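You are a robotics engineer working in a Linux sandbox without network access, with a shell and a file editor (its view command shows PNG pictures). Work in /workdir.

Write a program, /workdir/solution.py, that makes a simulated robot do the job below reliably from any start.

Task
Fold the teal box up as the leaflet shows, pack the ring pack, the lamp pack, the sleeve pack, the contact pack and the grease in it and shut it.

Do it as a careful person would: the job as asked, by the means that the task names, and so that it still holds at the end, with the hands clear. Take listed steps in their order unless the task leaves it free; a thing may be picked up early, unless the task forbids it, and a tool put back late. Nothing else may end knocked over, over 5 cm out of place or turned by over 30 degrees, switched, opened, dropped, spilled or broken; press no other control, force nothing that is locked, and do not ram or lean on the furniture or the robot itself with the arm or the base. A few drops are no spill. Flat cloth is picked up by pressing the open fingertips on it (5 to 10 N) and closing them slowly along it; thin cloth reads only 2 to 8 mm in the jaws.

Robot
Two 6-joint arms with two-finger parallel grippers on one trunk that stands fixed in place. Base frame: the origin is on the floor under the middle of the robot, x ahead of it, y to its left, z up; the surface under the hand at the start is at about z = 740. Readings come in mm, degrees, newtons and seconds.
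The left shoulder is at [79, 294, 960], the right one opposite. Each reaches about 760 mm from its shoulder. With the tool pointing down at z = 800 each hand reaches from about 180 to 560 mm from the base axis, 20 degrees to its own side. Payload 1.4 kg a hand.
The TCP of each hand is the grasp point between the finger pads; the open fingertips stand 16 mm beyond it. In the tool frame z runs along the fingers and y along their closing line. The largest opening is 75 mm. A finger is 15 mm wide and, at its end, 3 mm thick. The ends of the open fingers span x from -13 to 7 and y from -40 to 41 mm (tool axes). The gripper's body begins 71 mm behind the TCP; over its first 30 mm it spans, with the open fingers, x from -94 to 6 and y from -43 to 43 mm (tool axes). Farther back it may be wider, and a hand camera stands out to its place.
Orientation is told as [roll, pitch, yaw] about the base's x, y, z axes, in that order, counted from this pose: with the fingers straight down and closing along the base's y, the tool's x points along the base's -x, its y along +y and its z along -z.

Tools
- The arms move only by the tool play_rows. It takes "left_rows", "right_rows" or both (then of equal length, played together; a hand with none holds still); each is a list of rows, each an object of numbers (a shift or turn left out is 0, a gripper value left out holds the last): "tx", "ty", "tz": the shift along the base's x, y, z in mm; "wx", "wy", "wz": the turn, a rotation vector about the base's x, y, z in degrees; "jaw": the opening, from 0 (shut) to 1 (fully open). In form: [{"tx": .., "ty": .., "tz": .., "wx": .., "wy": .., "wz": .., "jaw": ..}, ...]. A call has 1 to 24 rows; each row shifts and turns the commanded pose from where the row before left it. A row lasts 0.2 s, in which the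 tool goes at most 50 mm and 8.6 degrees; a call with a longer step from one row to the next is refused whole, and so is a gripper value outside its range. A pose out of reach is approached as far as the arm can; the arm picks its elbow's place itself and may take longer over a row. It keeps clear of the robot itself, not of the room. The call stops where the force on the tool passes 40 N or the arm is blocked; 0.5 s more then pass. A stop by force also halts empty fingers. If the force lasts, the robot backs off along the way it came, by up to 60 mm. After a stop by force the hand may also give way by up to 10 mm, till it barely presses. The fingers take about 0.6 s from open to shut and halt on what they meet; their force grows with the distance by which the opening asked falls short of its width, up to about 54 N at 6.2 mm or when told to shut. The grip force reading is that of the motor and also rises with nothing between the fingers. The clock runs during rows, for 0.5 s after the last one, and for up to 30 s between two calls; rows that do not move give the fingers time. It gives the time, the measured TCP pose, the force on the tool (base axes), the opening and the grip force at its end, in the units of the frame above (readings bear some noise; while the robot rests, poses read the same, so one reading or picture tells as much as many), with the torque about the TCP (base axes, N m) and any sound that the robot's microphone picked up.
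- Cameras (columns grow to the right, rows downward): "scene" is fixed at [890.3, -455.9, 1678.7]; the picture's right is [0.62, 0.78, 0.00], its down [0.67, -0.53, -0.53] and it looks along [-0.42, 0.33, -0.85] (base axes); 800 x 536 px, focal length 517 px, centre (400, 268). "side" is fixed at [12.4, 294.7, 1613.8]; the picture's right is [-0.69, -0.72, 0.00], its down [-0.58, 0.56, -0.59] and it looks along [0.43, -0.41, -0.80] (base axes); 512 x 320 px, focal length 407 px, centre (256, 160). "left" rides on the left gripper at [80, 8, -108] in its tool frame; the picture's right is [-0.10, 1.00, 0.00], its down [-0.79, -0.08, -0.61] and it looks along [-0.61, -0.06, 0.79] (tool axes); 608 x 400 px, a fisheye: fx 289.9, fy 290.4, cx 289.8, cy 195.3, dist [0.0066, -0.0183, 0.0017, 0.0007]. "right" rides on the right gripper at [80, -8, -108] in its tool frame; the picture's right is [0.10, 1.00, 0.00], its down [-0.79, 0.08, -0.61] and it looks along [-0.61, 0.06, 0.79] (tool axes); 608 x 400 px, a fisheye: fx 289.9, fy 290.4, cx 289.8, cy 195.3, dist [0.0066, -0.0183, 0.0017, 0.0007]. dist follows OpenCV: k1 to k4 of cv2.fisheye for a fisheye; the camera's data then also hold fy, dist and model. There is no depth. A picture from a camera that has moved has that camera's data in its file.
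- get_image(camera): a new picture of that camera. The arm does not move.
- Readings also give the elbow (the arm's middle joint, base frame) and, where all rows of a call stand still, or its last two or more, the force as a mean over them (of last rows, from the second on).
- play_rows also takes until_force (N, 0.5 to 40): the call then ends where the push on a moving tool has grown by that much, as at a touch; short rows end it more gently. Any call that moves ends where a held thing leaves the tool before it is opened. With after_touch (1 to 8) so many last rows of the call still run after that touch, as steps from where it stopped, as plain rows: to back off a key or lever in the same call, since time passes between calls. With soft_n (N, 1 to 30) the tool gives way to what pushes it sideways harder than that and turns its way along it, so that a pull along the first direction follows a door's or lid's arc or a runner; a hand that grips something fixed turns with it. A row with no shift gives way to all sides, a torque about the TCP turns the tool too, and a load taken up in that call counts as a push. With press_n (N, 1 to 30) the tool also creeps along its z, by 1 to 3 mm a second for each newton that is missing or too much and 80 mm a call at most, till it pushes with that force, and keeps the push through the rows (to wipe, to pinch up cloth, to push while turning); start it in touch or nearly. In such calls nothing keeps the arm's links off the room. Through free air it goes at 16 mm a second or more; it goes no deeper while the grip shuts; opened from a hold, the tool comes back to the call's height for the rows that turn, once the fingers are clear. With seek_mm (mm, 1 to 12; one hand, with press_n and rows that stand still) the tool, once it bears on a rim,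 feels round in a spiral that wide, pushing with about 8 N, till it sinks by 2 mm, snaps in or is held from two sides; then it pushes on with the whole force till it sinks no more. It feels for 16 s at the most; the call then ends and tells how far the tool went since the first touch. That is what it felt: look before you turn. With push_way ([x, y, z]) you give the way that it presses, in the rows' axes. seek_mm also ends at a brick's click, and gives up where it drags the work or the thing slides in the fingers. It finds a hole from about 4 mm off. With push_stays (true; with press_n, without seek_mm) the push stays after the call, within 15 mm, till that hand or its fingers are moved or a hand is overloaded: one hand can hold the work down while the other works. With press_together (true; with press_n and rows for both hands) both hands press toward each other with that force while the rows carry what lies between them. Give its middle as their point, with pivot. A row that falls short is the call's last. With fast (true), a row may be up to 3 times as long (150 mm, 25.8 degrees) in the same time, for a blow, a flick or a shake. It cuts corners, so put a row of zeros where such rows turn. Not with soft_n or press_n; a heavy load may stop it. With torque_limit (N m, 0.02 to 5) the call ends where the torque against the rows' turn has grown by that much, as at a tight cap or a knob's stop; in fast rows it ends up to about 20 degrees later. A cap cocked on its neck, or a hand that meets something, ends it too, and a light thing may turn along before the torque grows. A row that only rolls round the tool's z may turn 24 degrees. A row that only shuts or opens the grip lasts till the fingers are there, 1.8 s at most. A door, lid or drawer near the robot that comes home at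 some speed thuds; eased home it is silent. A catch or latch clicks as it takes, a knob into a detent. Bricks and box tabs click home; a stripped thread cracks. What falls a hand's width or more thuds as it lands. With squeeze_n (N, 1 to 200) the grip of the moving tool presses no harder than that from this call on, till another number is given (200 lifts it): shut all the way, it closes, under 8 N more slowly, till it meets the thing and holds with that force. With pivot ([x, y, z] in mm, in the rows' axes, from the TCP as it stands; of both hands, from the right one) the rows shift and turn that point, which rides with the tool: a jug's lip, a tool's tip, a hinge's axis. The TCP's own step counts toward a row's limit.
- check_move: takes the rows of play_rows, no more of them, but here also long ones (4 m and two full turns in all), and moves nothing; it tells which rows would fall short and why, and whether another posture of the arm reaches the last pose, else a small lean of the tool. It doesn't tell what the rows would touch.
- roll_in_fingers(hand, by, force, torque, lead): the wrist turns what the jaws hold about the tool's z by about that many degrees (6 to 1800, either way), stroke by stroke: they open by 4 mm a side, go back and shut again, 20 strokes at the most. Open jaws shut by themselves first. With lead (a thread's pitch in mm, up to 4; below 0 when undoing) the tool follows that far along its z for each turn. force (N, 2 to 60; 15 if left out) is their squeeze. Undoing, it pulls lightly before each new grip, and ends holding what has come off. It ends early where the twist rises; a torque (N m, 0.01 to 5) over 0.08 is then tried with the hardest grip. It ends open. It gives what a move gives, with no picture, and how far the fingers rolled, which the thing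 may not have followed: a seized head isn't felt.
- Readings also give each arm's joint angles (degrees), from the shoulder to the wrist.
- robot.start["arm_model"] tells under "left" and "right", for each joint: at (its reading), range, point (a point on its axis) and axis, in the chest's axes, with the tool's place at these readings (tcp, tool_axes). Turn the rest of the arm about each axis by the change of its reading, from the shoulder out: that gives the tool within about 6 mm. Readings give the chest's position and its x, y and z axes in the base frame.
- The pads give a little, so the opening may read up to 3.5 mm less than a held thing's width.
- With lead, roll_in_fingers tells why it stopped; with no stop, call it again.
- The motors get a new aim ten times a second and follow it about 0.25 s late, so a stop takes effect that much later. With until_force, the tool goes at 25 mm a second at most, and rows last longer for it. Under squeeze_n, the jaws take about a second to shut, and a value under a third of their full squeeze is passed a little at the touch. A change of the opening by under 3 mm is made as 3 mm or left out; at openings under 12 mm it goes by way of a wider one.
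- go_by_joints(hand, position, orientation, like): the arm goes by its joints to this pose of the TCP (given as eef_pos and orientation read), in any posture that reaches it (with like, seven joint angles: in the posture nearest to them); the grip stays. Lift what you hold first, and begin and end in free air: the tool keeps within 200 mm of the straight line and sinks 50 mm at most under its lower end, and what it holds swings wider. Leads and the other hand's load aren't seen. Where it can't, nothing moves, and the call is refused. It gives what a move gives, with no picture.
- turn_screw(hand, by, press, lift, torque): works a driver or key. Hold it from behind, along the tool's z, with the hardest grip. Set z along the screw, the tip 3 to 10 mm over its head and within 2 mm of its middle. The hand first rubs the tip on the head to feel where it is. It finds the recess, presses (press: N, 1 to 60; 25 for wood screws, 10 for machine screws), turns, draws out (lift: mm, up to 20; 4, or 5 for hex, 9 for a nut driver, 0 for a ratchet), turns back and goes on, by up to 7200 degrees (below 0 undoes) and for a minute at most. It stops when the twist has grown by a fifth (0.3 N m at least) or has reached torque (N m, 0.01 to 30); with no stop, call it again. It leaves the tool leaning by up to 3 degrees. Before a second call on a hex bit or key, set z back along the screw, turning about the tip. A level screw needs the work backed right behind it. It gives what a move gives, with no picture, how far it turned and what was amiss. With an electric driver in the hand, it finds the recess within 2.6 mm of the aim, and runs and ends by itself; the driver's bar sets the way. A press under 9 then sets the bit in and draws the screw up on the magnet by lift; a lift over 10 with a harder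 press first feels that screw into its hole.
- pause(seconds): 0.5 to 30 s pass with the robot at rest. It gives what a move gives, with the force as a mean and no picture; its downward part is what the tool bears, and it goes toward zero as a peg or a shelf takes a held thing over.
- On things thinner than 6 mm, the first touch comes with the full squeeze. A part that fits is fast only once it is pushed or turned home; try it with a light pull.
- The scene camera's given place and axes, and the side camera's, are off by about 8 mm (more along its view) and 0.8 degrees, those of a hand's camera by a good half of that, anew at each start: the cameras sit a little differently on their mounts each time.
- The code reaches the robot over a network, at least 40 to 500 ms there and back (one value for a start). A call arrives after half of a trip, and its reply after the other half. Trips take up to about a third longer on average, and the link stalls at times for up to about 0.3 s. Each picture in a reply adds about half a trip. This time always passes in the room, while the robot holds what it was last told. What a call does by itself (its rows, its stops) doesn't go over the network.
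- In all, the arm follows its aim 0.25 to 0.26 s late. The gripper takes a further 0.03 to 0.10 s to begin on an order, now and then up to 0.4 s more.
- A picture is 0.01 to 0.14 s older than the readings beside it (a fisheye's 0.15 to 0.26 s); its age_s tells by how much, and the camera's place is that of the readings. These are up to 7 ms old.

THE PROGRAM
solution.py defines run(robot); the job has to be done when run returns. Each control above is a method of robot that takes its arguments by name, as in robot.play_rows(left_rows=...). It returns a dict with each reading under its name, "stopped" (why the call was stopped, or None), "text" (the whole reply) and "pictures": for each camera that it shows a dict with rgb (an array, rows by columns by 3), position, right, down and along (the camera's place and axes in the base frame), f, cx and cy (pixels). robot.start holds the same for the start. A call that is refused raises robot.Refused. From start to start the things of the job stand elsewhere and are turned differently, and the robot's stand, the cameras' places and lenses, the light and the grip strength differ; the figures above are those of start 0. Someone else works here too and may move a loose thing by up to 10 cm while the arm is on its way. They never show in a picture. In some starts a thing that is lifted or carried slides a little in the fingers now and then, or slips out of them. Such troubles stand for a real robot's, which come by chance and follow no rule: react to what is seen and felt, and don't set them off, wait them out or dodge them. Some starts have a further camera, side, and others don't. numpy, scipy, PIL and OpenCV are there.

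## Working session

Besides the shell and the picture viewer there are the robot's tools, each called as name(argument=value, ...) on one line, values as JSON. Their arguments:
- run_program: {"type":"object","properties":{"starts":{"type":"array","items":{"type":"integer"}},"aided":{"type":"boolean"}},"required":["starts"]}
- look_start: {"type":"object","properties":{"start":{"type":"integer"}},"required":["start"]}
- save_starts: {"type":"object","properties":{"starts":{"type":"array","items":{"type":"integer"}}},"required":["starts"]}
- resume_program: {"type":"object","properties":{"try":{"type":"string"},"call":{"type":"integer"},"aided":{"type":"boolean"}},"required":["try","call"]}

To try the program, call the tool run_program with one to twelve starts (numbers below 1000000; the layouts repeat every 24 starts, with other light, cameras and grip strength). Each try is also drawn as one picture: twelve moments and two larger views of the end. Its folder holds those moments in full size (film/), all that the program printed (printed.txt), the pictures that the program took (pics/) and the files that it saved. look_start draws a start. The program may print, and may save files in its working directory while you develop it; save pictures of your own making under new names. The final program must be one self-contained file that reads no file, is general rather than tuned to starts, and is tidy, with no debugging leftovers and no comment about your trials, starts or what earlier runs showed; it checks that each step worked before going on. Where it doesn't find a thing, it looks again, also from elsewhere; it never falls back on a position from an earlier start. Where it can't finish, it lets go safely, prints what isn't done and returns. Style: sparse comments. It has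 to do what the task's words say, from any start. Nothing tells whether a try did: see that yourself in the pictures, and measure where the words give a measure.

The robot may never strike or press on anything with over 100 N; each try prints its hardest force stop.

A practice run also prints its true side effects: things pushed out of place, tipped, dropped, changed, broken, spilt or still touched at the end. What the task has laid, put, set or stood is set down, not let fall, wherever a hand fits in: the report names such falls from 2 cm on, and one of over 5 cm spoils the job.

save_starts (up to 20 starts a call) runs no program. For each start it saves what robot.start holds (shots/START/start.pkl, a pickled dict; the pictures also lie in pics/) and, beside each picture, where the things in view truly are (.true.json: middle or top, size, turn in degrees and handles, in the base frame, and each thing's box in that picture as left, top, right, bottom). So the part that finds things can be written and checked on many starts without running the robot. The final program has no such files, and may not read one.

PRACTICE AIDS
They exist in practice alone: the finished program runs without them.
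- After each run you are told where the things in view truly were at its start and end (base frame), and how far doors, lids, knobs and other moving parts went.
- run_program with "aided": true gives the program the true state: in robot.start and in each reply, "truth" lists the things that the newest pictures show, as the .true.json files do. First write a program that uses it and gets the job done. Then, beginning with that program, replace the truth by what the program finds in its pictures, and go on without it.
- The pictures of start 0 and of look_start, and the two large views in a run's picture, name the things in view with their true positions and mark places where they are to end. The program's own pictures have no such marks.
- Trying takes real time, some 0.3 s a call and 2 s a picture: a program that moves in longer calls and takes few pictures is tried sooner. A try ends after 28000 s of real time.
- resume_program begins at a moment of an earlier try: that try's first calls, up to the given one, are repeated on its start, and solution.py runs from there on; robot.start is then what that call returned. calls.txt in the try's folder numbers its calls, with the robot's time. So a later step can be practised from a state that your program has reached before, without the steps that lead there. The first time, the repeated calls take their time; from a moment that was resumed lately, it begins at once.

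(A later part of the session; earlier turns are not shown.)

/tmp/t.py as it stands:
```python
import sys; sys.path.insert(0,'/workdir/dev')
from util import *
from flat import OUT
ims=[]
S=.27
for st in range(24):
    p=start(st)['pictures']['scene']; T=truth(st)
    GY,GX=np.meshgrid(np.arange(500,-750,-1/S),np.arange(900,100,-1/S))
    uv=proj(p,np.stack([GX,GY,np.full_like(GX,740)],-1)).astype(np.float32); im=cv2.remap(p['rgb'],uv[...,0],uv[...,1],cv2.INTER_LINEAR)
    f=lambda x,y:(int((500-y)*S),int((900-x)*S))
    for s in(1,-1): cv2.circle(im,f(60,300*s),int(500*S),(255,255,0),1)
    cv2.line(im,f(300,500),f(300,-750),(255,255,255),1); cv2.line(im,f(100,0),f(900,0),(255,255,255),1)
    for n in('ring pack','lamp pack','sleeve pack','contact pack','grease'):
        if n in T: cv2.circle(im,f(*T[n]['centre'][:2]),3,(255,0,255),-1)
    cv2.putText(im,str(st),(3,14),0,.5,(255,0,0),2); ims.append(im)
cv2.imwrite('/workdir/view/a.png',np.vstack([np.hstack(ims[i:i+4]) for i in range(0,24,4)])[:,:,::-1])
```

```bash
cd /workdir && cat src/f_fold.py
```

```text
# ---------------------------------------------------------------- folding

def ear_way(s, splay, ramp, side, ear, jaw=None):
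    """The left hand on a front ear, with the blank's front end raised to a ramp."""
    T, S = turn(X, -ramp), turn(Y, -s * side) @ turn(X, -ear)
    p = vec(0, 139, 1.5) + T @ (vec(s * 101.5, -222, 0) + S @ vec(s * 33, -39, 0))
    return Way(p, T @ S @ turn(Z, -s * splay) @ np.array([-s * X, s * Z, Y]).T, jaw, at=TIP)


def side_way(angle, press=0):
    S = turn(Y, 90 - angle)
    return Way(vec(101.5, 35, 1.5) + S @ Z * 28, S @ astride(0, -90, 0, -20), force=-Z * press, at=TIP)


def rolling_way(front, inner, r, roll, pitch, jaw, push):
    """The left hand's inner finger on the inner wall, r from its crease."""
    def along(a):
        return turn(X, -a) @ -Y

    normal = along(front + inner + 90)
    p = vec(22, -86.8, 1.5) + along(front) * 52.9 + along(front + min(inner, 90)) * 6.8 + along(front + inner) * r
    return Way(p - normal * 1.5, astride(270, -90, roll, pitch), jaw, normal * push, finger(-1, jaw))


def wall_way(x, pitch):
    return Way(vec(x, -83.3, 26), astride(270, -90, 0, pitch), at=TIP)


def tipped(way, roll, nose):
    """The waypoint, carried along as the tray is tipped on its side's edge and on its front edge."""
    T, O = turn(Y, roll) @ turn(X, nose), vec(103 * np.sign(roll), -88, 0)
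    return Way(O + T @ (way.point - O), T @ way.R, way.jaw, way.force, way.at)


def lid_way(back, lid, tilt, along, x, off=5, force=None):
    """The right hand's fingertips on the lid's outside."""
    p = vec(0, 86.4, 1.5) + turn(X, back) @ Y * 52.8 + turn(X, back + lid) @ vec(x, along, -off)
    return Way(p, astride(np.interp(lid, (12, 54), (15, 55)), 90, -tilt, 0), force=force, at=TIP)


class Folder(Goods):
    # -------- the flat blank

    def purchase(self, h, spots, shift, spin):
        """Where a fingertip takes the blank, and the share of the way that it goes before it creeps off the card."""
        def rate(p):
            creep = (turn(Z, spin) @ p + shift - p)[:2] * .33 + 1e-6
            share = min(1, *((np.where(creep > 0, (86, 290), (-86, -186)) - p[:2]) / creep))
            return share - max(self.radial(h, p)[1] - 600, 0) / 60 - np.linalg.norm(p[:2] - spots[0]) / 500, share, p

        return max((rate(vec(*spot, CARD)) for spot in spots), key=lambda rated: rated[0])[1:]

    def bring(self, x, y, yaw, slack=16):
        """Slides the blank under the fingertips of both hands."""
        for attempt in range(8):
            shift, spin = self.offset(x, y, yaw)
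            if np.linalg.norm(shift) < slack + attempt and abs(spin) < (slack + attempt) / 3:
                return
            pull, twirl = shift * 1.3 + unit(shift) * 3, spin * 1.55 + np.sign(spin)
            takes = {"left": self.purchase("left", list(itertools.product((70, 35, 0, -35), (-170, -145, -120))), pull, twirl),
                     "right": self.purchase("right", list(itertools.product((-50, 0, 50), (130, 180, 230))), pull, twirl)}
            share = min(take[0] for take in takes.values())
            n = int((np.linalg.norm(pull) / 24 + abs(twirl) / 6) * share) + 2
            paths = {h: [turn(Z, twirl * k) @ p + pull * k for k in np.linspace(0, share, n + 1)] for h, (_, p) in takes.items()}
            self.rise(*HANDS)
            self.fly(**{h: [Way(P[0] + Z * 90, self.lean(h, P[0]), 0, at=TIP)] for h, P in paths.items()})
            self.go(**{h: landing(P[0]) + [Way(P[0], force=-Z * 9)]
                       + [Way(b, self.lean(h, b), force=unit(b - a) * 5 - Z * 9) for a, b in zip(P, P[1:])]
                       + [Way(force=-Z * 9), Way(), Way(P[-1] + Z * 25), Way(P[-1] + Z * 100)] for h, P in paths.items()})
            self.put(*self.world(shift * share)[:2], self.state[BOX][2] + spin * share)
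            self.look("right", 0, 160, 16 + np.linalg.norm(shift) / 6 + abs(spin) / 2)
            self.look("left", 0, -120, 0)
        raise Trouble("the blank could not be slid into place")

    def crack(self, s):
        """One fingertip holds the side down while the other takes its front ear up a little."""
        edge = vec(124 * s, -152.5, -1.5)

        def posture(body, roll, pitch, jaw, press, y):
            return Way(vec(edge[0], y, 0), astride(270, body, roll, pitch), None, -Z * press, finger(np.sign(body), jaw))

        body, low = self.easiest("right", lambda body, pitch: [posture(body, -8, pitch, 75, 0, -71), posture(body, 15, pitch, 70, 18, -58)],
                                 lambda body, pitch: abs(pitch) * .3 + (body > 0), (90, -90), range(-24, 25, 4))
        top, high = self.easiest("right", lambda top, pitch: [posture(body, top, pitch, 55, 11, -63)],
                                 lambda top, pitch: abs(pitch - low) * .1 + (50 - top) * .4, (50, 42), range(-16, 17, 4))
        inner = np.sign(body)

        def way(roll, span, jaw, press):
            R = astride(270, body, roll, np.interp(roll, (15, top), (low, high)))
            return Way(pin, R, jaw, (Y * .1 - Z) * press, finger(inner, span))

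        self.fly(right=[Way(edge + Z * 95, astride(270, body, -8, low), 75, at=finger(-inner, 75))])
        self.go(right=landing(edge) + [Way(edge + Y * k, force=Y * 2 - Z * 2.5) for k in (0, 6, 12)])
        self.urge("right", Way(edge + Y * 10, force=Y * 2 - Z * 2.5), Y, 9, 2, 30)
        pin = self.tip("right", finger(inner, 75)) * [1, 1, 0] + Z * 3
        self.go(right=[way(-4, 75, 75, 6), way(-4, 75, 75, 20)], step=25)
        self.go(right=[way(-4, 72, 0, 20)] * 5, squeeze_n=8)
        span, roll = self.opening("right"), -4
        if span > 45:
            with contextlib.suppress(Trouble):
                self.go(right=[way(roll := a, np.interp(a, (-4, top), (span, span - 14)), 0, np.interp(a, (15, top), (20, 11)))
                               for a in np.linspace(-4, top, 10)[1:]])
        self.go(right=[way(roll, w, 75, 3) for w in np.linspace(self.opening("right"), 75, 4)[1:]]
                + [Way(pin + Z * 25), Way(pin + Z * 110, way(15, 0, 0, 0).R)], squeeze_n=200)
        self.measure("right", END[s] + " front ear", 15, 12, 90 * s, -70, 8)

    def twist(self, s):
        """The left hand takes the ear by its faces, lifts the blank's front end and turns the side up."""
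        ear = END[s] + " front ear"
        place = max(BENCH[0], np.polyval(self.edge, -70) + 170) if s > 0 else BENCH[0], *BENCH[1:]
        self.bring(*place, 8)
        for _ in range(5):
            if self.angles[ear] < 12:
                self.bring(*place, 14)
                self.park("left")
                self.rise("right")
                self.crack(s)
        if self.angles[ear] < 8:
            raise Trouble(f"the {ear} stays flat")
        self.hold("right", vec(0, 200, 3), 24)
        self.look("left", 60 * s, -110)
        # Left bent inward, the ear would dig into the front wall when the side is laid over.
        flex = 125 if s > 0 else 20
        turns = [(22 * k, 0, 30 * (1 - k)) for k in (.3, .6, 1)] + [
            (22, a, min(abs(a - flex) * .8 - 22, 0)) for a in (*range(5, 126, 15), 125, 105, 85)]
        splay, = self.easiest("left", lambda splay: [ear_way(s, splay, *at) for at in [(0, 0, 30)] + turns[2::2] + turns[11:12]],
                              lambda splay: abs(splay - 4) / 5, range(-8, 21, 4))
        grip = ear_way(s, splay, 0, 0, 30, 34)
        self.fly(left=[Way(grip.point + vec(0, -60, 60), grip.R, 34, at=TIP)])
        self.go(left=[Way(grip.point + vec(0, -58, 22)), Way(grip.point + vec(0, -42, 8))], step=12)
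        self.trim("left")
        self.go(left=[Way(grip.point + vec(0, -30, 3)), grip], step=10)
        self.expect(ear, 10, 12)
        self.pinch("left", ear)
        self.go(left=[ear_way(s, splay, *at) for at in turns], step=30)
        rest = ear_way(s, splay, 22, 65, 0)
        self.go(left=[rest] + [Way(jaw=22)] * 3 + [backed(rest, 35, 22), Way(backed(rest, 35, 22).point + Z * 50)])
        self.expect(ear, 0, 12)
        self.measure("left", END[s] + " side", 60, 25, 60 * s, -60, 8)

    def lay(self, name, along, press, dwell):
        """The right hand lays a standing flap right over, so that it springs back to upright."""
        O, out = crease(name)
        O, e = O + Y * along, heading(out)
        start = O + e * 45 + Z * 30
        body, roll, pitch = self.easiest(
            "right", lambda *how: [Way(p, astride(out, *how), at=TIP) for p in (start, start + Z * 60, O - e * 50)],
            lambda body, roll, pitch: (abs(roll + 10) + abs(pitch)) / 10, (90, -90), range(-30, 31, 10), range(-30, 31, 10))
        self.fly(right=[Way(start + Z * 65, astride(out, body, roll, pitch), 0, at=TIP)])
        self.go(right=[Way(start), Way(O + e * 15 + Z * 30)], step=15)
        extra = self.urge("right", Way(O - e * 15 + Z * 30, force=-e * 2.5 - Z), -e, 0, 3, 30)
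        extra = self.urge("right", Way(O - e * 28 + Z * 21, force=-e * 3 - Z * 3), -e, extra, 3, 30)
        self.go(right=[Way(O - e * (29 + extra * k) + Z * z, force=-e * f - Z * 5) for z, k, f in ((15, .8, 2.2), (10, .6, 1.4), (6, .4, .7))]
                + [Way(force=-Z * press)] * dwell, step=6)
        self.go(right=[Way(O + e * x + Z * z) for x, z in ((-20, 25), (10, 38), (35, 50), (35, 100))], step=20)

    def set_side(self, s):
        self.bring(*BENCH)
        self.hold("left", vec(0, -170, 3), 24)
        self.look("right", 60 * s, 40)
        self.lay(END[s] + " side", 0, 10, 8)
        self.expect(END[s] + " front ear", 0, 10)
        self.measure("right", END[s] + " side", 80, 20, 60 * s, 40, 8)

    def sweep(self, h, s, t, first, last):
        """Shut fingertips, low on the ear, swing it round the side's end."""
        O = vec(s * 101.5, t * 83, 16)

        def point(a, off):
            return O + turn(Z, s * t * a) @ vec(s * off, t * 39, 0)

        def slant(a, p):
            toward = 180 + t * 90 + s * t * np.interp(a, (0, 170), (-15, 25))
            return self.easiest(h, lambda body, tilt: [Way(p, tool(body, tilt, body), at=TIP)],
                                lambda body, tilt: abs(body - toward) * .12 + abs(tilt - 40) * .2,
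                                range(110 + t * 90, 251 + t * 90, 10), (26, 33, 40, 46))

        start, ends = point(first, 34), (first, 90, last)
        slants = np.array([slant(first, start), slant(90, point(90, 5)), slant(last, point(last, 5))])
        ways = []
        for a in (*range(first, last - 5, 15), last):
            body, tilt = (np.interp(a, ends, column) for column in slants.T)
            ways.append(Way(point(a, 5), tool(body, tilt, body), force=unit(point(a, 0) - point(a, 5)) * np.interp(a, (130, 174), (1.5, 3))))
        self.fly(**{h: [Way(start + Z * 80, ways[0].R, 0, at=TIP)]})
        self.go(**{h: [Way(start + Z * 10), Way(start)] + ways + [Way(force=ways[-1].force)] * 4}, step=20)
        self.go(**{h: [Way(O + vec(-s * x, -t * y, z)) for x, y, z in ((40, 36, 0), (75, 25, 0), (75, 25, 85))]}, step=25)

    def fold_ear(self, s, t):
        h = "right" if t > 0 else "left"
        self.bring(*BENCH)
        if t > 0:
            self.hold("left", vec(0, -170, 3), 24)
        else:
            self.hold("right", vec(0, 62, 3), 24, tool(200, 24, 235))
        name = END[s] + (" back ear" if t > 0 else " front ear")
        self.sweep(h, s, t, 0, 158)
        self.measure(h, name, 80, 35, 60 * s, 110 * t, 6)

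    def roll_front(self):
        """The right hand keeps the near side upright while the left rolls the front wall over the ears."""
        self.bring(*BENCH)
        self.rise(*HANDS)
        self.look("right", 40, 40)
        grip, R = side_way(self.angles["near side"]), astride(270, -90, -56, 0)
        self.fly(right=[backed(grip, 75, 45)], left=[Way(vec(22, -250, 110), R, 0, at=TIP)])
        self.go(right=[grip], left=[Way(vec(22, -240, 45))], step=20)
        self.pinch("right", "near side")
        if self.angles["front"] < 25:
            O, T = vec(-60, 330, 0), rotvec(unit(vec(-1, -.3, 0)) * 4.5)
            self.go(right=[Way(O + T @ (grip.point - O), T @ grip.R)], step=8)
        self.go(left=[Way(vec(22, -215, 12)), Way(vec(22, -180, 10))], step=15)
        self.go(right=[grip, side_way(self.angles["near side"], 16)], left=[Way(vec(22, -178, 20))], step=8)
        for name, angle in (("front", 50), ("rim", 45), ("inner", 30)):
            self.expect(name, angle, 35)
        self.go(left=[rolling_way(front, inner, 33, roll, pitch, 0, 1.5) for front, inner, roll, pitch in (
            (20, 8, -56, 0), (30, 8, -52, 0), (40, 8, -48, 0), (50, 10, -44, -2), (62, 12, -40, -5), (74, 14, -34, -8))], step=15)
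        self.go(right=[side_way(92, 16)] * 2, step=8)
        self.go(left=[rolling_way(*row) for row in (
            (87, 18, 36, -28, -11, 15, 2), (90, 32, 36, -24, -14, 30, 3), (90, 46, 36, -21, -15, 45, 3.5), (90, 60, 36, -18, -16, 58, 3.5),
            (90, 75, 38, -15, -24, 50, 4), (90, 90, 38, -12, -24, 50, 4), (90, 105, 38, -10, -24, 52, 4))], step=15)
        self.go(left=[Way(vec(22, -70, z), astride(270, -90, roll, -24), 52, -Z * press, TIP)
                      for z, roll, press in ((45, -8, 4), (34, -6, 5), (20, -4, 6), (8, -4, 7), (8, -4, 7), (8, -4, 7))], step=10)
        self.go(left=[Way(vec(22, -74, 9), jaw=36), Way(vec(22, -78, 9), jaw=24), Way()], step=10)
        self.go(left=[Way(vec(22, -83, 9), jaw=0)] * 4, squeeze_n=200)
        closed = 6 < self.opening("left") < 12
        self.go(left=[Way(jaw=40)] * 3 + [Way(vec(22, -83, 115))], right=[Way(), Way(jaw=35), Way(), Way(), Way(vec(101, 60, 115))])
        if closed:
            for name, angle in (("front", 90), ("rim", 75), ("inner", 105)):
                self.expect(name, angle, 12)
        for name in END.values():
            self.expect(name + " side", 90, 6)
            self.expect(name + " front ear", 90, 6)
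        self.look("left", 0, -90, 8)

    def press_tabs(self):
        self.park("left")
        for x, press in ((30, 17), (0, 27), (55, 33), (-50, 33)):
            p = vec(x, -83, 57)
            if self.clicks < 2:
                def ways(tilt):
                    return [Way(p, tool(180, tilt, 180), force=-Z * press, at=TIP)]

                self.fly(right=[Way(p + Z * 50, ways(*self.easiest("right", ways, lambda tilt: tilt / 8, (4, 10, 16, 22)))[0].R, 0, at=TIP)])
                self.go(right=[Way(p + Z * 18)], step=15)
                self.trim("right")
                self.go(right=landing(p) + [Way(p, force=-Z * press)] * 4 + [Way(), Way(p + Z * 55)], step=12)
        self.park("right")

    # -------- the tray

    def take_wall(self):
        """The left hand grips the front wall, unless it does already."""
        if self.holding.get("left") != "wall":
            self.look("left", 0, -60)
            grip = wall_way(*self.easiest("left", lambda *how: [wall_way(*how), backed(wall_way(*how), 75, 44)],
                                          lambda x, pitch: abs(x - 25) / 10 + abs(pitch + 12) / 4, (25, 45), (-12, -20, -27)))
            self.fly(left=[backed(grip, 80, 44)])
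            self.go(left=[grip], step=20)
            self.pinch("left", "front wall")
            self.holding["left"] = "wall"
        return Way(self.local(self.want["left"].point), self.axes.T @ self.want["left"].R, at=TIP)

    def leave_wall(self):
        self.go(left=[Way(jaw=40)] * 3 + [Way(self.tip("left") + Z * 85)])
        del self.holding["left"]

    def move_tray(self, x, y, yaw):
        """Slides the tray by its front wall and keeps hold of it."""
        for _ in range(3):
            shift, spin = self.offset(x, y, yaw)
            if np.linalg.norm(shift) < 14 and abs(spin) < 5:
                break
            grip = self.take_wall()
            shift, spin = self.offset(x, y, yaw)
            n = int(np.linalg.norm(shift) / 25 + abs(spin) / 5) + 2
            ways = [Way(turn(Z, spin * k) @ grip.point + shift * k + Z * 3, turn(Z, spin * k) @ grip.R) for k in np.linspace(0, 1, n)[1:]]
            self.go(left=ways + [Way(ways[-1].point - Z * 3)], step=25)
            self.put(x, y, yaw)
            if np.linalg.norm(grip.R[:, 2] - wall_way(25, -12).R[:, 2]) > .1:
                self.leave_wall()
            self.look("right", 0, 170, 12)
        return self.take_wall()

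    def bend(self, name, place, first, last, pitch, most):
        """With the tray tipped so that the lid is in the air, the right hand turns one of its flaps up."""
        grip = self.move_tray(*place)
        O, out = crease(name)

        def face(angle, r=22, sag=0):
            u = turn(heading(out - 90), angle) @ heading(out)
            return Way(O + u * r - Z * sag, astride(out, 90, angle - 90, pitch), at=TIP)

        def attitude(k):
            return vec(*first) * (1 - k) + vec(*last) * k

        self.go(left=[tipped(grip, *attitude(0) * k) for k in (.25, .5, .75, 1)], step=20)
        start = Way(tipped(face(0, 30, 8), *first).point, tipped(face(38), *first).R, at=TIP)
        self.fly(right=[backed(start, 60, 64)])
        self.go(right=[backed(start, 30, 64), start], step=20)
        self.go(right=[Way(jaw=0)] * 2 + [tipped(face(38, sag=8), *first)] * 4, squeeze_n=200)
        self.expect(name, 30, 30)
        if self.opening("right") > 1.2:
            shares, rest = np.linspace(0, 1, (most - 38) // 7 + 1)[1:], .56 * most
            self.go(right=[tipped(face(38 + (most - 38) * k, sag=8 * (1 - k)), *attitude(k)) for k in shares],
                    left=[tipped(grip, *attitude(k)) for k in shares])
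            self.go(right=[tipped(face(a), *last) for a in np.linspace(most, rest, 10)[1:]] + [Way(jaw=30)] * 3
                    + [tipped(face(rest, 67), *last)])
            self.go(right=[Way(self.tip("right") + Z * 40)])
            self.go(left=[tipped(grip, *attitude(1) * k) for k in (.6, .3, 0)], step=20)
            self.expect(name, rest, 25)
        else:
            self.go(right=[Way(jaw=50)] * 2 + [backed(start, 70, 50)])
            self.go(left=[tipped(grip, *attitude(0) * k) for k in (.75, .5, .25, 0)], step=20)
        self.look("right", O[0] * .6, min(O[1], 260), 10)

    def set_back_ears(self):
        """With the sides locked, the back ears can be swept far enough to stay clear of the back wall."""
        self.move_tray(465, -90, 183)
        self.go(left=[Way(force=-Z * 10)])
        for s in (-1, 1):
            self.sweep("right", s, 1, 45, 174)
            self.expect(END[s] + " back ear", 92, 6)
        self.go(left=[Way()])

    def set_wing(self, s):
        if self.holding.get("left") != (10, 40, 3):
            self.move_tray(465, -90, 183)
            self.park("right")
            self.leave_wall()
            self.hold("left", vec(10, 40, 3), 28)
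            self.look("right", 0, 240, 6)
        self.lay(END[s] + " wing", -5, 9, 12)
        self.measure("right", END[s] + " wing", 95, 15, 60 * s, 240, 6)

    def slip_under_lid(self, y, z):
        p, u = vec(62, y, z), heading(195)
        self.fly(right=[Way(p - u * 65 + Z * 120, astride(15, 90, -52, 0), 0, at=TIP)])
        self.go(right=[Way(p - u * 65 + Z * 8), Way(p)], step=20)
        return p

    def raise_back(self):
        grip = self.move_tray(*PACKING)
        self.go(left=[tipped(grip, 0, nose) for nose in (4, 8, 12, 16, 19)], step=15)
        p = self.slip_under_lid(220, 16)
        self.go(left=[tipped(grip, 0, nose) for nose in (14, 8, 4, 0)] + [Way(force=-Z * 6)], right=[Way(p + Z * 25)], step=10)
        self.expect("back", 35, 25)
        self.expect("lid", 3, 8)
        self.go(right=[lid_way(back, back / 7, 52, 75, 55) for back in (25, 40, 55, 70, 82)]
                + [lid_way(90, 20, 52, 75, 55, force=-Y * 1.5)] + [Way(force=-Y * 1.5)] * 16, step=20)
        self.go(right=[lid_way(back, lid, 52, 100, 55, 22) for back, lid in ((75, 10), (55, 5), (42, 0))] + [Way(vec(150, 270, 150))],
                left=[Way()], step=20)
        self.park("right")
        self.leave_wall()
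        self.look("left", 0, 20, 8)

    def shut(self):
        """The left hand stops the tray, then tucks the flap in while the right brings the lid down."""
        self.look("left", 0, -40)
        nail = vec(-6, 0, 16)
        self.fly(left=[Way(vec(10, -125, 120), tool(90, 52, 90), 70, at=nail)])
        self.go(left=[Way(vec(10, -110, 46)), Way(vec(10, -88, 46))], step=15)
        self.slip_under_lid(230, 25)
        self.expect("back", 60, 30)
        self.expect("lid", 50, 35)
        self.go(right=[lid_way(back, back / 7, 52, along, x) for back, along, x in ((28, 100, 55), (42, 105, 55), (56, 115, 45), (70, 125, 35))], step=20)
        self.go(right=[lid_way(82, 12, 50, 130, 25), lid_way(88, 24, 46, 130, 15)], left=[Way(force=Y)], step=20)
        self.go(right=[lid_way(88, 36, 42, 125, 12, 3), lid_way(88, 48, 38, 115, 12, 3)], step=15)
        self.go(left=[Way(vec(10, -130, 50)), Way(vec(10, -125, 76), tool(90, 40, 90))], step=20)
        self.go(right=[lid_way(90, 58, 36, 105, 12, 2, -Z)], step=10)
        extra = self.urge("right", lid_way(90, 66, 34, 95, 12, 2, -Z * 1.5), -Z, 0, 2)
        self.go(left=[Way(vec(10, -90, 77))], step=10)
        self.urge("left", Way(vec(10, -68, 77), force=Y * 2), Y, 0, 2)
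        self.urge("right", lid_way(90, 79, 32, 95, 12, 2, -Z * 2.5), -Z, extra, 2)
        self.go(left=[Way(vec(10, -100, 80)), Way(vec(10, -140, 100))], step=15)
        self.go(right=[lid_way(90, 90, 30, 95, 12, 1.5, -Z * 7)], step=8)
        self.go(right=[Way(force=-Z * 12)] * 20, step=10)
        self.go(right=[Way(), Way(self.tip("right") + Z * 10), Way(self.tip("right") + Z * 110)], step=15)
        self.park("right")
        for name in ("back", "lid", "flap", "near wing", "far wing"):
            self.expect(name, 90, 20 if name in ("back", "lid") else 5)
        self.look("left", 0, 0, 10)
```

```bash
cd /workdir && cat src/e_goods.py src/g_job.py
```

```text
# ---------------------------------------------------------------- the goods

CELL = 5
GRID = np.stack(np.meshgrid(np.arange(120, 800, CELL), np.arange(-650, 560, CELL), TABLE, indexing="ij"), -1)[:, :, 0]
SKIN = np.array([*HULL, (-92, -45, -52), (-92, 45, -52), (-45, -45, -31), (-45, 45, -31), (60, 0, -90), (-44, 0, -71),
                 *((x, y, z) for x, y in ((-13, 0), (-44, 31), (-44, -31)) for z in (-130, -200))]) - TIP
BENCH = (436, -200, 190)   # where the blank is folded: x, y, yaw
PACKING = (397, -27, 207)  # where the tray is packed and shut
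NEEDED = [(BENCH, -210, -225, 170, 360), (BENCH, -150, -260, 110, 0), (BENCH, -80, -330, 40, 0),
          ((460, -43, 141), -110, -105, 125, 0), (PACKING, -110, -130, 110, 0)]


def cells(P):
    return (P[..., 1::-1] - GRID[0, 0, 1::-1]) / CELL


def oblong(place, x0, y0, x1, y1):
    return np.array([(x, y, 0) for x in (x0, x1) for y in (y0, y1)]) @ turn(Z, place[2]).T + (*place[:2], TABLE)


def region(*corners):
    mask = np.zeros(GRID.shape[:2], np.uint8)
    cv2.fillConvexPoly(mask, cv2.convexHull(np.round(cells(np.concatenate(corners))).astype(np.int32)), 1)
    return mask > 0


def clearance(mask):
    return ndimage.distance_transform_edt(~mask) * CELL


class Goods(Hands):
    """Knows where the goods lie and where the table is bare; the left hand carries them."""

    def survey(self):
        self.goods, self.packed = {}, set()
        pictures = self.robot.start["pictures"]
        views = [View(pictures[h], h, self.arms[h]) for h in HANDS]
        self.discover_blank(itertools.chain((View(pictures[k]) for k in ("scene", "side") if k in pictures), views[::-1]))
        x, y = self.state[BOX][:2]
        left, right = np.clip(y + 330, 90, 220), np.clip(y - 100, -420, -260)
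        for (lx, lz, lR), (rx, rz, rR) in (
                ((330, 940, tool(-15, -6)), (x - 170, 930, tool(0))),
                ((400, 900, tool(-80, 12, -70)), (x - 60, 960, tool(85, 10))),
                ((420, 960, tool(0, 14)), (x - 120, 900, tool(-70, 15, 20))),
                ((500, 930, tool(30, 30, -20)), (x - 40, 930, tool(10, 28, 20)))):
            self.fly(left=[self.placed(vec(lx, left, lz), lR, 75)] + [Way()] * 2,
                     right=[self.placed(vec(max(rx, 330), right, rz), rR, 75)] + [Way()] * 2)
            for h in HANDS:
                views.append(self.view(h))
                self.fit(views[-1], rough=len(views) < 7)
        for view in views[:2]:
            self.fit(view, rough=True)
        for h in HANDS:
            self.sight_fingertips([view for view in views if view.hand == h])
        for name in GOODS:
            if not self.find(name, views):
                self.hunt(name)
        self.chart(views)
        self.park("right")

    def discover_blank(self, views):
        if any(self.discover(view) for view in views):
            return
        for y in (-200, -350):
            self.fly(right=[self.placed(vec(400, y, 990), tool(0, 10), 75), Way(), Way()])
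            if self.discover(self.view("right")):
                return
        raise Trouble("the flat box was not found")

    def find(self, name, views, z=TABLE, worst=4.5):
        found = [(misfit + np.linalg.norm(pose[0] - (x, y, z)) / 150, x, y, yaw)
                 for view in views for pose in [self.camera(view)] for misfit, x, y, yaw in view.spot(name, pose, z)
                 if misfit < worst and 170 < x < 770 and -450 < y < 480]
        if found:
            self.goods[name] = vec(*min(found)[1:])
        return bool(found)

    def hunt(self, name):
        self.rise("left")
        places = [self.goods[name][:2]] if name in self.goods else []
        for worst in (4.5, 9):
            for x, y in places + [(400, 150), (580, 100), (400, -40), (560, 280)]:
                self.fly(left=[Way(jaw=75)] + self.above("left", self.local(vec(x, y, TABLE))))
                if self.find(name, [self.view("left")], worst=worst):
                    return
        raise Trouble(f"the {name} was not found")

    def corners(self, name, margin=0):
        x, y = vec(*GOODS[name][:2]) / 2 + margin
        return oblong(self.goods[name], -x, -y, x, y)

    def footprint(self, name):
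        return region(self.corners(name))

    def chart(self, views):
        """Where the table is bare, where something tall stands, and where its near edge runs."""
        bare, thing = np.zeros((2, *GRID.shape[:2]), bool)
        for view in views:
            pose = self.camera(view)
            uv = view.project(GRID, pose)
            near = view.inside(uv) & (np.linalg.norm(GRID - pose[0], axis=-1) < 560)
            grain = cv2.blur(abs(cv2.Laplacian(cv2.GaussianBlur(view.val, (0, 0), 1), -1)), (5, 5))
            plain = view.ground & (grain < .012 * view.light) & (abs(view.sat - np.median(view.sat[view.ground])) < .09)
            bare |= near & (sample(plain * 1.0, uv) > .5)
            vivid = cv2.dilate(((view.sat > .45) & (view.val > .35 * view.light) & ~view.teal).astype(np.uint8), None)
            for name in GOODS:
                foot = self.corners(name, 8)
                hull = cv2.convexHull(view.project(np.r_[foot, foot + Z * 26], pose).astype(np.int32))
                cv2.fillConvexPoly(vivid, hull, 0)
            thing |= near & (sample(vivid * 1.0, uv) > .3)
        known = clearance(np.any([self.footprint(name) for name in GOODS], 0)) < 30
        known |= clearance(region(self.folded(np.r_[self.state, np.zeros(9 + len(NAMES))])[0])) < 15
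        ys = np.arange(-350, 250, 5.0)

        def step(slope, x0):
            inner, outer = (sample(bare * 1.0, cells(np.c_[x0 + slope * ys + d, ys])) for d in (10, -3))
            return (inner - outer).sum()

        self.edge = max(itertools.product(np.arange(-.4, .41, .02), range(160, 350, 2)), key=lambda line: step(*line))
        depth = GRID[..., 0] - np.polyval(self.edge, GRID[..., 1])
        self.bare = ndimage.binary_closing(bare | known) & ~thing & (depth > 0)
        solid = ndimage.binary_opening(~bare & ~known & (depth > 60), np.ones((7, 7)))
        self.tall = clearance(solid) < 15

    def relief(self, without):
        others = [self.footprint(name) for name in GOODS if name != without and name not in self.packed]
        low = clearance(np.any(others, 0)) < 10 if others else 0
        tray = region(oblong(self.state[BOX], -110, -95, 110, 95)) * (self.angles["front"] > 45)
        return np.maximum(np.maximum(self.tall * 105.0, tray * 60.0), low * 24.0)

    def grip_room(self, relief, x, y, body, pitch):
        p, R = vec(x, y, TABLE + 7), tool(body, pitch, body)
        skin = SKIN @ R.T + p
        over = (skin[:, 2] - TABLE - sample(relief, cells(skin))).min()
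        return min(max(over, -9) / 3 + 3, self.ease("left", self.placed(p, R), self.placed(p + Z * 75, R)))

    def grips(self, name, pitches):
        """For each lean of the hand, the best (room, bearing of its body) to take the thing across its width."""
        relief, (x, y, yaw) = self.relief(name), self.goods[name]
        bodies = ([(0, a) for a in range(-120, 121, 20)] if name == "grease" else
                  [(abs(skew) / 5, wrap(yaw + end + skew)) for end in (0, 180) for skew in (0, 13, -13, 26, -26)])
        return {pitch: max((self.grip_room(relief, x, y, body, pitch) - cost, body) for cost, body in bodies) for pitch in pitches}

    def fetch(self, name):
        """Draws a thing that lies out of reach nearer, under the fingertips."""
        height, (x, y, _) = GOODS[name][2], self.goods[name]
        p = self.local(vec(x, y, TABLE + height))
        a = self.radial("left", p)[0]
        p, q = p - heading(a) * 3, p - heading(a) * 85

        def ways(body, tilt):
            return [Way(point, tool(a + body, tilt, a), 0, at=TIP) for point in (p + Z * 45, p, q)]

        self.fly(left=ways(*self.easiest("left", ways, lambda body, tilt: tilt / 8, (90, -90), range(32, 63, 5)))[:1])
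        pull = -heading(a) * 3 - Z * 6
        self.go(left=landing(p) + [Way(p, force=-Z * 6), Way(p, force=pull), Way(q, force=pull), Way(force=-Z * 6),
                                   Way(q + Z * 10), Way(q + Z * 90)], step=14)
        self.goods[name][:2] = self.world(q)[:2]
        self.hunt(name)

    def take_up(self, name, pitches):
        """Grips the thing and gives the hand's lean and turn. None where it can't be had with such a lean."""
        width = GOODS[name][1]
        for _ in range(7):
            room, pitch, body = max((min(room, 6) - abs(pitch - 14) / 10, pitch, body)
                                    for pitch, (room, body) in self.grips(name, pitches).items())
            if room < -2.5:
                return None
            was, R = self.goods[name], tool(body, pitch, body)
            p = vec(*was[:2], TABLE)
            self.fly(left=[self.placed(p + Z * 90, R, 75)])
            self.go(left=[self.placed(p + Z * 60, R), self.placed(p + Z * 38, R), Way(), Way()], step=25)
            if not self.find(name, [self.view("left")]):
                self.hunt(name)
                continue
            now = self.goods[name]
            if np.linalg.norm((now - was)[:2]) > 14 or (name != "grease" and abs(wrap(2 * (now - was)[2])) > 24):
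                self.rise("left")
                continue
            p = vec(*now[:2], TABLE)
            self.go(left=[self.placed(p + Z * 30, R)])
            self.trim("left")
            self.go(left=[self.placed(p + Z * 16, R), self.placed(p + Z * 7, R), Way()], step=12)
            if abs(self.shut_jaws("left", 20) - width + 1) < 5:
                return pitch, body
            self.go(left=[Way(jaw=75)] * 3 + [self.placed(p + Z * 90, R)], squeeze_n=200)
            self.hunt(name)
        raise Trouble(f"the {name} could not be picked up")

    def carry_to(self, name, p, R, over):
        """Takes what the hand holds to p on the table or in the box, `over` mm above them, and lets it go there."""
        width, grip = GOODS[name][1], self.tip("left")
        try:
            self.go(left=[Way(grip + Z * (over + 8))], step=25)
            p = p + Z * grip[2]
            self.fly(left=[self.placed(p + Z * (over + 4), R)])
            self.go(left=[self.placed(p + Z * 26, R)], step=20)
            self.trim("left")
            self.go(left=[self.placed(p + Z * 8, R), self.placed(p - Z * 2, R), Way()], step=12)
        except Trouble:
            if self.opening("left") > width - 9:
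                raise
        held = self.opening("left") > width - 9
        here = self.tip("left")
        self.go(left=[Way(jaw=width + 9 if held else None)] * 3 + [Way(here + Z * 25), Way(here + Z * 95)], step=25, squeeze_n=200)
        self.goods[name] = vec(*self.world(here)[:2], bearing(R[:, 1]) + 90)
        return held

    def spot_for(self, name, taken, pitch):
        """A bare place out of the way, and the hand's turn and lean there."""
        others = np.any([self.footprint(other) for other in GOODS if other != name], 0)
        free = np.minimum(np.minimum(clearance(~self.bare | others), clearance(self.tall)), clearance(taken) + 14)
        reach = np.linalg.norm((GRID - self.arms["left"].base)[..., :2], axis=-1)
        way = np.linalg.norm(GRID[..., :2] - self.goods[name][:2], axis=-1)
        merit = np.minimum(free, 58) - np.maximum(reach - 545, 0) / 3 - way / 60 - 99 * (free < 38)
        merit -= np.maximum(GRID[..., 1] - 200, 0) / 12
        relief, found = self.relief(name), []
        for _ in range(8):
            cell = np.unravel_index(np.argmax(merit), merit.shape)
            x, y, _ = GRID[cell]
            a = bearing(GRID[cell] - self.arms["left"].base)
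            found += [(min(self.grip_room(relief, x, y, a + off, lean), 6) + merit[cell] / 3 - abs(off) / 30 - abs(lean - pitch) / 7
                       - max(lean - 28, 0) / 5, x, y, a + off, lean)
                      for off in (0, 35, -35, 70, -70) for lean in (pitch, pitch - 7, pitch + 7, pitch - 14, pitch + 14)]
            merit[np.linalg.norm(GRID - GRID[cell], axis=-1) < 45] -= 99
        return max(found)[1:]

    def set_aside(self, name, taken):
        for _ in range(4):
            if grip := self.take_up(name, range(-7, 43, 7)):
                x, y, body, pitch = self.spot_for(name, taken, grip[0])
                across = region(np.array([self.goods[name], (x, y, 0)]))
                over = 100 if (across & self.tall).any() else 34
                if self.carry_to(name, vec(x, y, TABLE), tool(body, pitch, body), over):
                    return
                self.hunt(name)
            else:
                self.fetch(name)
        raise Trouble(f"the {name} could not be put aside")

    def clear_bench(self):
        """Puts aside whatever lies where the blank will be slid and folded."""
        taken = np.any([region(oblong(*patch)) for patch in NEEDED], 0)
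        for share in np.linspace(0, 1, 6):
            place = self.state[BOX] + share * np.r_[(BENCH - self.state[BOX])[:2], self.offset(*BENCH)[1]]
            taken |= region(oblong(place, -165, -155, 165, 300), oblong(place, -108, -212, 108, 360))
        for name in sorted(GOODS, key=lambda name: -self.goods[name][1]):
            if (self.footprint(name) & taken).any():
                self.set_aside(name, taken)

    def pack(self, name):
        for _ in range(5):
            self.look("left", 0, -40)
            if not self.take_up(name, range(0, 36, 7)):
                self.set_aside(name, region(oblong(self.state[BOX], -125, -115, 125, 380)))
                continue
            slot = vec(*GOODS[name][4], CARD)

            def ways(pitch):
                return [Way(slot + Z * up, tool(90, pitch, 90), at=TIP) for up in (5, 80)]

            lean = np.degrees(np.arccos(-self.want["left"].R[2, 2]))
            pitch, = self.easiest("left", ways, lambda pitch: abs(pitch - lean) / 7, (7, 14, 21))
            self.carry_to(name, self.world(slot), self.axes @ tool(90, pitch, 90), 78)
            self.fly(left=[Way(jaw=75)] + self.above("left", slot))
            if not self.find(name, [self.view("left")], TABLE + CARD, 7):
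                self.hunt(name)
            x, y, _ = self.local(vec(*self.goods[name][:2], TABLE))
            if abs(x) < 95 and abs(y) < 75:
                self.packed.add(name)
                return
        raise Trouble(f"the {name} could not be packed")
# ---------------------------------------------------------------- the job

class Job(Folder):
    def let_go(self):
        """Opens whatever grips, draws the hands back along their fingers and takes them away."""
        self.holding.clear()
        for h in HANDS:
            with contextlib.suppress(Trouble):
                self.relax(h)
                jaw = min(self.opening(h) + 25, 75) if self.opening(h) > 1 else None
                here = Way(self.tip(h), self.axes.T @ self.want[h].R, at=TIP)
                self.go(**{h: [Way(jaw=jaw)] * 3 + [backed(here, 35, jaw), Way(backed(here, 35, jaw).point + Z * 60)]},
                        step=20, squeeze_n=200)
        for h in HANDS:
            with contextlib.suppress(Trouble, self.robot.Refused):
                self.park(h)
                self.restate(h)

    def persist(self, what, step, done=None, tries=3):
        """Repeats a step till it shows as done. Without a check, getting through it is enough."""
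        self.doing = what
        for _ in range(tries):
            try:
                step()
                if done is None or done():
                    return
            except Trouble as trouble:
                print(f"{what}: {trouble}")
                self.let_go()
                self.look("left", 0, -60, 20)
                self.look("right", 0, 140, 0)
                if done and done():
                    return
        raise Trouble("it failed every time")

    def stands(self, name, least):
        return lambda: self.angles[name] > least

    def fold_tray(self):
        for s in END:
            self.persist(f"raising the {END[s]} side", lambda: self.twist(s), self.stands(END[s] + " side", 42), 4)
        for s in END:
            self.persist(f"creasing the {END[s]} side", lambda: self.set_side(s), self.stands(END[s] + " side", 72))
        for t, ear in ((1, " back ear"), (-1, " front ear")):
            for s in (-1, 1):
                self.persist(f"folding the {END[s]}{ear}", lambda: self.fold_ear(s, t), self.stands(END[s] + ear, 60))
        self.persist("rolling the front wall over", self.roll_front,
                     lambda: self.angles["front"] > 80 and self.angles["rim"] + self.angles["inner"] > 165)
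        self.persist("pressing the tabs home", self.press_tabs, lambda: self.clicks >= 2, 2)

    def fold_lid(self):
        for name, *how in (("near wing", (421, -135, 193), (-19, 12), (11, 1), 0, 125),
                           ("flap", (437, -31, 164), (0, 20), (0, 2), 3, 134),
                           ("far wing", (460, -43, 141), (45, 0), (2, 7), 14, 135)):
            self.persist(f"bending the {name}", lambda: self.bend(name, *how), self.stands(name, 48))
        self.persist("creasing the back ears", self.set_back_ears)
        for s in (-1, 1):
            self.persist(f"creasing the {END[s]} wing", lambda: self.set_wing(s), self.stands(END[s] + " wing", 84))
        self.persist("raising the back wall", self.raise_back, self.stands("back", 15))

    def work(self):
        self.doing = "finding the things"
        self.survey()
        self.persist("clearing the table", self.clear_bench)
        self.fold_tray()
        self.fold_lid()
        for name in GOODS:
            self.persist(f"packing the {name}", lambda: self.pack(name), tries=2)
        self.persist("shutting the lid", self.shut, lambda: self.angles["back"] + self.angles["lid"] > 172)
        self.park(*HANDS)


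def run(robot):
    job = Job(robot)
    try:
        job.work()
    except (Trouble, robot.Refused) as trouble:
        with contextlib.suppress(robot.Refused):
            job.let_go()
        print(f"Not done: {job.doing} ({trouble}), and all that comes after it.")
```

```bash
cd /workdir && cat dev/build.py dev/sum.sh dev/t.py dev/ed.py; nproc; free -g
```

```text
"""dev: exec the src parts into one namespace and add logging"""
import glob,os,re,sys,pickle,time,inspect
def source(parts=None):
    return '\n\n'.join(open(f).read() for f in sorted(glob.glob('/workdir/src/[a-z]_*.py')) if parts is None or os.path.basename(f)[0] in parts)
TN={'right front ear':('RFe','near front ear'),'left front ear':('LFe','far front ear'),'right back ear':('RBe','near back ear'),'left back ear':('LBe','far back ear'),'right side':('R','near side'),'left side':('L','far side'),'front wall':('F','front'),'wall top':('T','rim'),'inner wall':('I','inner'),'back wall':('B','back'),'lid':('Lid','lid'),'right lid wing':('Rw','near wing'),'left lid wing':('Lw','far wing'),'lid flap':('Flap','flap')}
SH={v[1]:v[0] for v in TN.values()}
SKIP=('play','go','fly','call','urge','shut_jaws','pinch','view','<lambda>','<genexpr>','<listcomp>')
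def logged(Base,ns,HELP=False,RESUME=None,UNTIL=None):
    import numpy as np
    np.set_printoptions(precision=1,suppress=True,linewidth=200)
    wrap=ns['wrap']; BOX=ns['BOX']
    class G(Base):
        def __init__(s,robot):
            sys.stdout=open('out.txt','w',buffering=1); s.no=int(re.search(r'start(\d+)',os.getcwd()).group(1)); s.T={}; s.n=0; s.pics=[]; s.seen=[]; s.states={}; s.old={}; s.stepno=0; s.t0=time.time(); s.npic=0; s.skip=0
            if RESUME:
                run,s.skip=RESUME; s.robot=robot
                d=pickle.loads(pickle.load(open(glob.glob(f'/workdir/runs/{run}_*/states.pkl')[0] if len(run)==3 else f'/workdir/runs/{run}/states.pkl','rb'))[s.skip])
                s.want={h:ns['Way']() for h in ns['HANDS']}; s.arms={h:ns['Arm'](h) for h in ns['HANDS']}
                for h,w in d.pop('want').items(): s.want[h].__dict__.update(w)
                for h,m in d.pop('arms').items(): s.arms[h].__dict__.update(m)
                s.__dict__.update(d); s.stepno=0
            else: super().__init__(robot)
        def survey(s):
            if not s.skip:
                super().survey()
                if s.no==32: s.arms['right'].aim=(s.arms['right'].aim[0]+[8,0,-10],s.arms['right'].aim[1]); s.let_go(); s.park('right')
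                print('edge',s.edge,'goods',{n[:2]:s.gerr(n) for n in s.goods}); pickle.dump((s.bare,s.tall,s.goods,s.edge),open('map.pkl','wb')); s.save()
        def gerr(s,n):
            if n not in s.T: return s.goods[n].round()
            t=s.T[n]; return np.r_[s.goods[n][:2]-t['centre'][:2],wrap(2*(s.goods[n][2]-t['yaw']))/2*(n!='grease')].round().astype(int)
        def find(s,name,views,*a,**k):
            r=super().find(name,views,*a,**k)
            if len(views)==1: print('  find',name,(s.goods[name].round(),s.gerr(name)) if r else 'NONE')
            return r
        def persist(s,what,*a,**k):
            s.stepno+=1
            if s.stepno<s.skip: return
            s.states[s.stepno]=pickle.dumps(dict({k:v for k,v in s.__dict__.items() if k not in('robot','pics','states','read','want','arms','skip','t0','npic')},want={h:w.__dict__ for h,w in s.want.items()},arms={h:m.__dict__ for h,m in s.arms.items()},read={k:v for k,v in s.read.items() if k!='pictures'}))
            s.save()
            if UNTIL and (s.stepno>=UNTIL if isinstance(UNTIL,int) else UNTIL in what) or os.path.exists('stop'): raise StopIteration
            print(f"== {s.stepno} {what} after #{s.n} real {(time.time()-s.t0)/60:.0f}")
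            return super().persist(what,*a,**k)
        def take(s,r):
            if 'truth' in r: s.seen=[t['name'] for t in r['truth']]
            for t in r.get('truth',[]): s.T[t['name']]=t
            return super().take(r)
        def true_angles(s): return {TN[n[9:]][1]:t['now'] for n,t in s.T.items() if n[9:] in TN and 'now' in t}
        def fit(s,view,rough=False):
            pre=pickle.dumps((s.state,s.cov,s.angles,s.doubt)); s.quality=(0,0)
            ok=super().fit(view,rough); b=s.T.get('teal box'); A=s.true_angles()
            s.pics.append(dict(pic={k:v for k,v in view.picture.items() if k!='rgb'},png=ns['cv2'].imencode('.png',view.picture['rgb'])[1],hand=view.hand,q=getattr(view,'q',None),pre=pre,rough=rough,n=s.n,box=b and (*b['centre'][:2],b['yaw']),A=A,T={n:s.T[n] for n in ns['GOODS'] if n in s.T}))
            o=f"  fit {view.hand} {'ok' if ok else 'BAD'} {s.quality[0]}/{s.quality[1]}"
            if b:
                e=np.r_[s.state[BOX][:2]-b['centre'][:2],wrap(s.state[32]-b['yaw'])]; bad={n:a for n,a in A.items() if abs(s.angles[n]-a)>7}
                o+=f" e{e} "+' '.join(f"{SH[n]}:{s.angles[n]:.0f}/{a:.0f}" for n,a in bad.items())
                if HELP and s.stepno:
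                    if not ok or np.hypot(*e[:2])>7 or abs(e[2])>2.5:
                        o+=' HELPED'; s.state,s.cov,_,_=pickle.loads(pre); s.cov[30:,:]=0; s.cov[:,30:]=0; s.cov[BOX,BOX]=np.diag([9,9,1.]); s.put(*b['centre'][:2],b['yaw']); ok=True
                        for h,m in s.arms.items(): m.errors=s.state[ns['SLOT'][h]].copy()
                    s.angles.update(bad)
            else: o+=f" {s.state[BOX]} "+' '.join(f"{SH[n]}:{a:.0f}" for n,a in s.angles.items() if n!='base' and abs(a-s.old.get(n,0))>5); s.old.update(s.angles)
            print(re.sub(r' +',' ',o).replace('[ ','[')); return ok
        def call(s,name,**a):
            if os.path.exists('halt'): raise StopIteration
            r=super().call(name,**a); s.n+=1
            if name=='get_image': return r
            r['text']=re.sub(r'stops so far.*','',r['text'])
            ex=[l[:110] for l in r['text'].split('\n') if l and not re.match(r'(time|left_|right_|chest|left joints|right joints|stopped|taken)',l)]
            hs=[h for h in s.arms if h+'_rows' in a]
            f=sys._getframe(1)
            while f.f_code.co_name in SKIP: f=f.f_back
            o=f"#{s.n} {f.f_code.co_name} t={s.read['time']:.0f} {'STOP '+r['stopped'][:70] if r.get('stopped') else ''} {ex or ''}"
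            for h in hs:
                w=s.want[h]; t=s.tip(h,w.at); o+=f" {h[0]}{t.round().astype(int)} e{(t-s.local(w.point)).round().astype(int)} F{(s.read[h+'_ft_force']@s.axes).round().astype(int)} o{s.read[h+'_opening']:.0f}/{s.read[h+'_finger_force']:.0f}"
            b=s.T.get('teal box')
            if b:
                d=f"{b['centre'][0]:.0f},{b['centre'][1]:.0f},{b['yaw']%360:.0f}"+(f" t{b['tilt']} z{b['centre'][2]:.0f}" if b['tilt'] or b['centre'][2]>742 else '')
                o+=' | '+(d if d!=s.old.get('box') else '')+' '; s.old['box']=d
                now={SH[n]:round(v) for n,v in s.true_angles().items()}
                now.update({n[:2]:'{:.0f},{:.0f},{:.0f}'.format(*s.T[n]['centre'])+(f"t{s.T[n]['tilt']}" if s.T[n]['tilt'] else '') for n in ns['GOODS'] if n in s.T})
                o+=' '.join(f"{k}={v}" for k,v in now.items() if v!=s.old.get(k,0)); s.old.update(now)
            print(re.sub(r' +',' ',o).replace('[ ','['),flush=True)
            return r
        def save(s): pickle.dump(s.pics,open('pics.pkl','wb')); pickle.dump(s.states,open('states.pkl','wb'))
        def work(s):
            try: super().work(); print('DONE real',(time.time()-s.t0)/60)
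            except StopIteration: print('HALTED')
            except ns['Trouble']: raise
            except Exception: import traceback; traceback.print_exc(file=sys.stdout)
            finally: s.save()
    return G
def make(**k):
    """writes a dev solution.py: frozen source + logging"""
    open('/workdir/solution.py','w').write(source()+f"\n\nimport sys; sys.path.insert(0,'/workdir/dev'); import build; Job=build.logged(Job,globals(),**{k!r})\n")
if __name__=='__main__':
    if sys.argv[1:]==['final']: open('/workdir/solution.py','w').write(source())
    else: make(**eval('dict('+','.join(sys.argv[1:])+')'))
#!/bin/bash
# usage: sum.sh NNN  -> steps, troubles, bad fits
for d in /workdir/runs/$1_*; do echo "--- $(basename $d)"; grep -h "^==\|^[a-zA-Z]\|BAD\|HELPED\|STOP\|leant\|heard\|Error" $d/out.txt | grep -v "^edge" | sed 's/^== \([0-9]*\) .* after #\([0-9]*\).*/[\1@\2]/' | cut -c1-${2:-130} | tr '\n' ' '; echo; done
import build,geom,time,sys,pickle
exec(geom.src()); np.set_printoptions(precision=1,suppress=True)
G=geom.checked(Job,globals())
def new(cal='cal80'):
    g=G()
    for h,x in pickle.load(open(f'/workdir/dev/cache/{cal}.pkl','rb')).items(): g.arms[h].errors=x; g.state[SLOT[h]]=x; g.resync(h)
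    g.doing=''; return g
if __name__=='__main__':
    for cal in sys.argv[1:] or ['cal80']:
        print(cal); g=new(cal); g.put(500,-250,170); t=time.time()
        g.fold_tray(); print(g.robot.t); g.fold_lid(); g.persist('shut',g.shut); print(g.robot.t,time.time()-t)
def sub(p,*pairs):
    p='/workdir/src/'+p; s=open(p).read()
    for a,b in pairs:
        assert s.count(a)==1,(p,a,s.count(a)); s=s.replace(a,b)
    open(p,'w').write(s)
2
               total        used        free      shared  buff/cache   available
Mem:               3           0           3           0           0           3
Swap:              0           0           0
```

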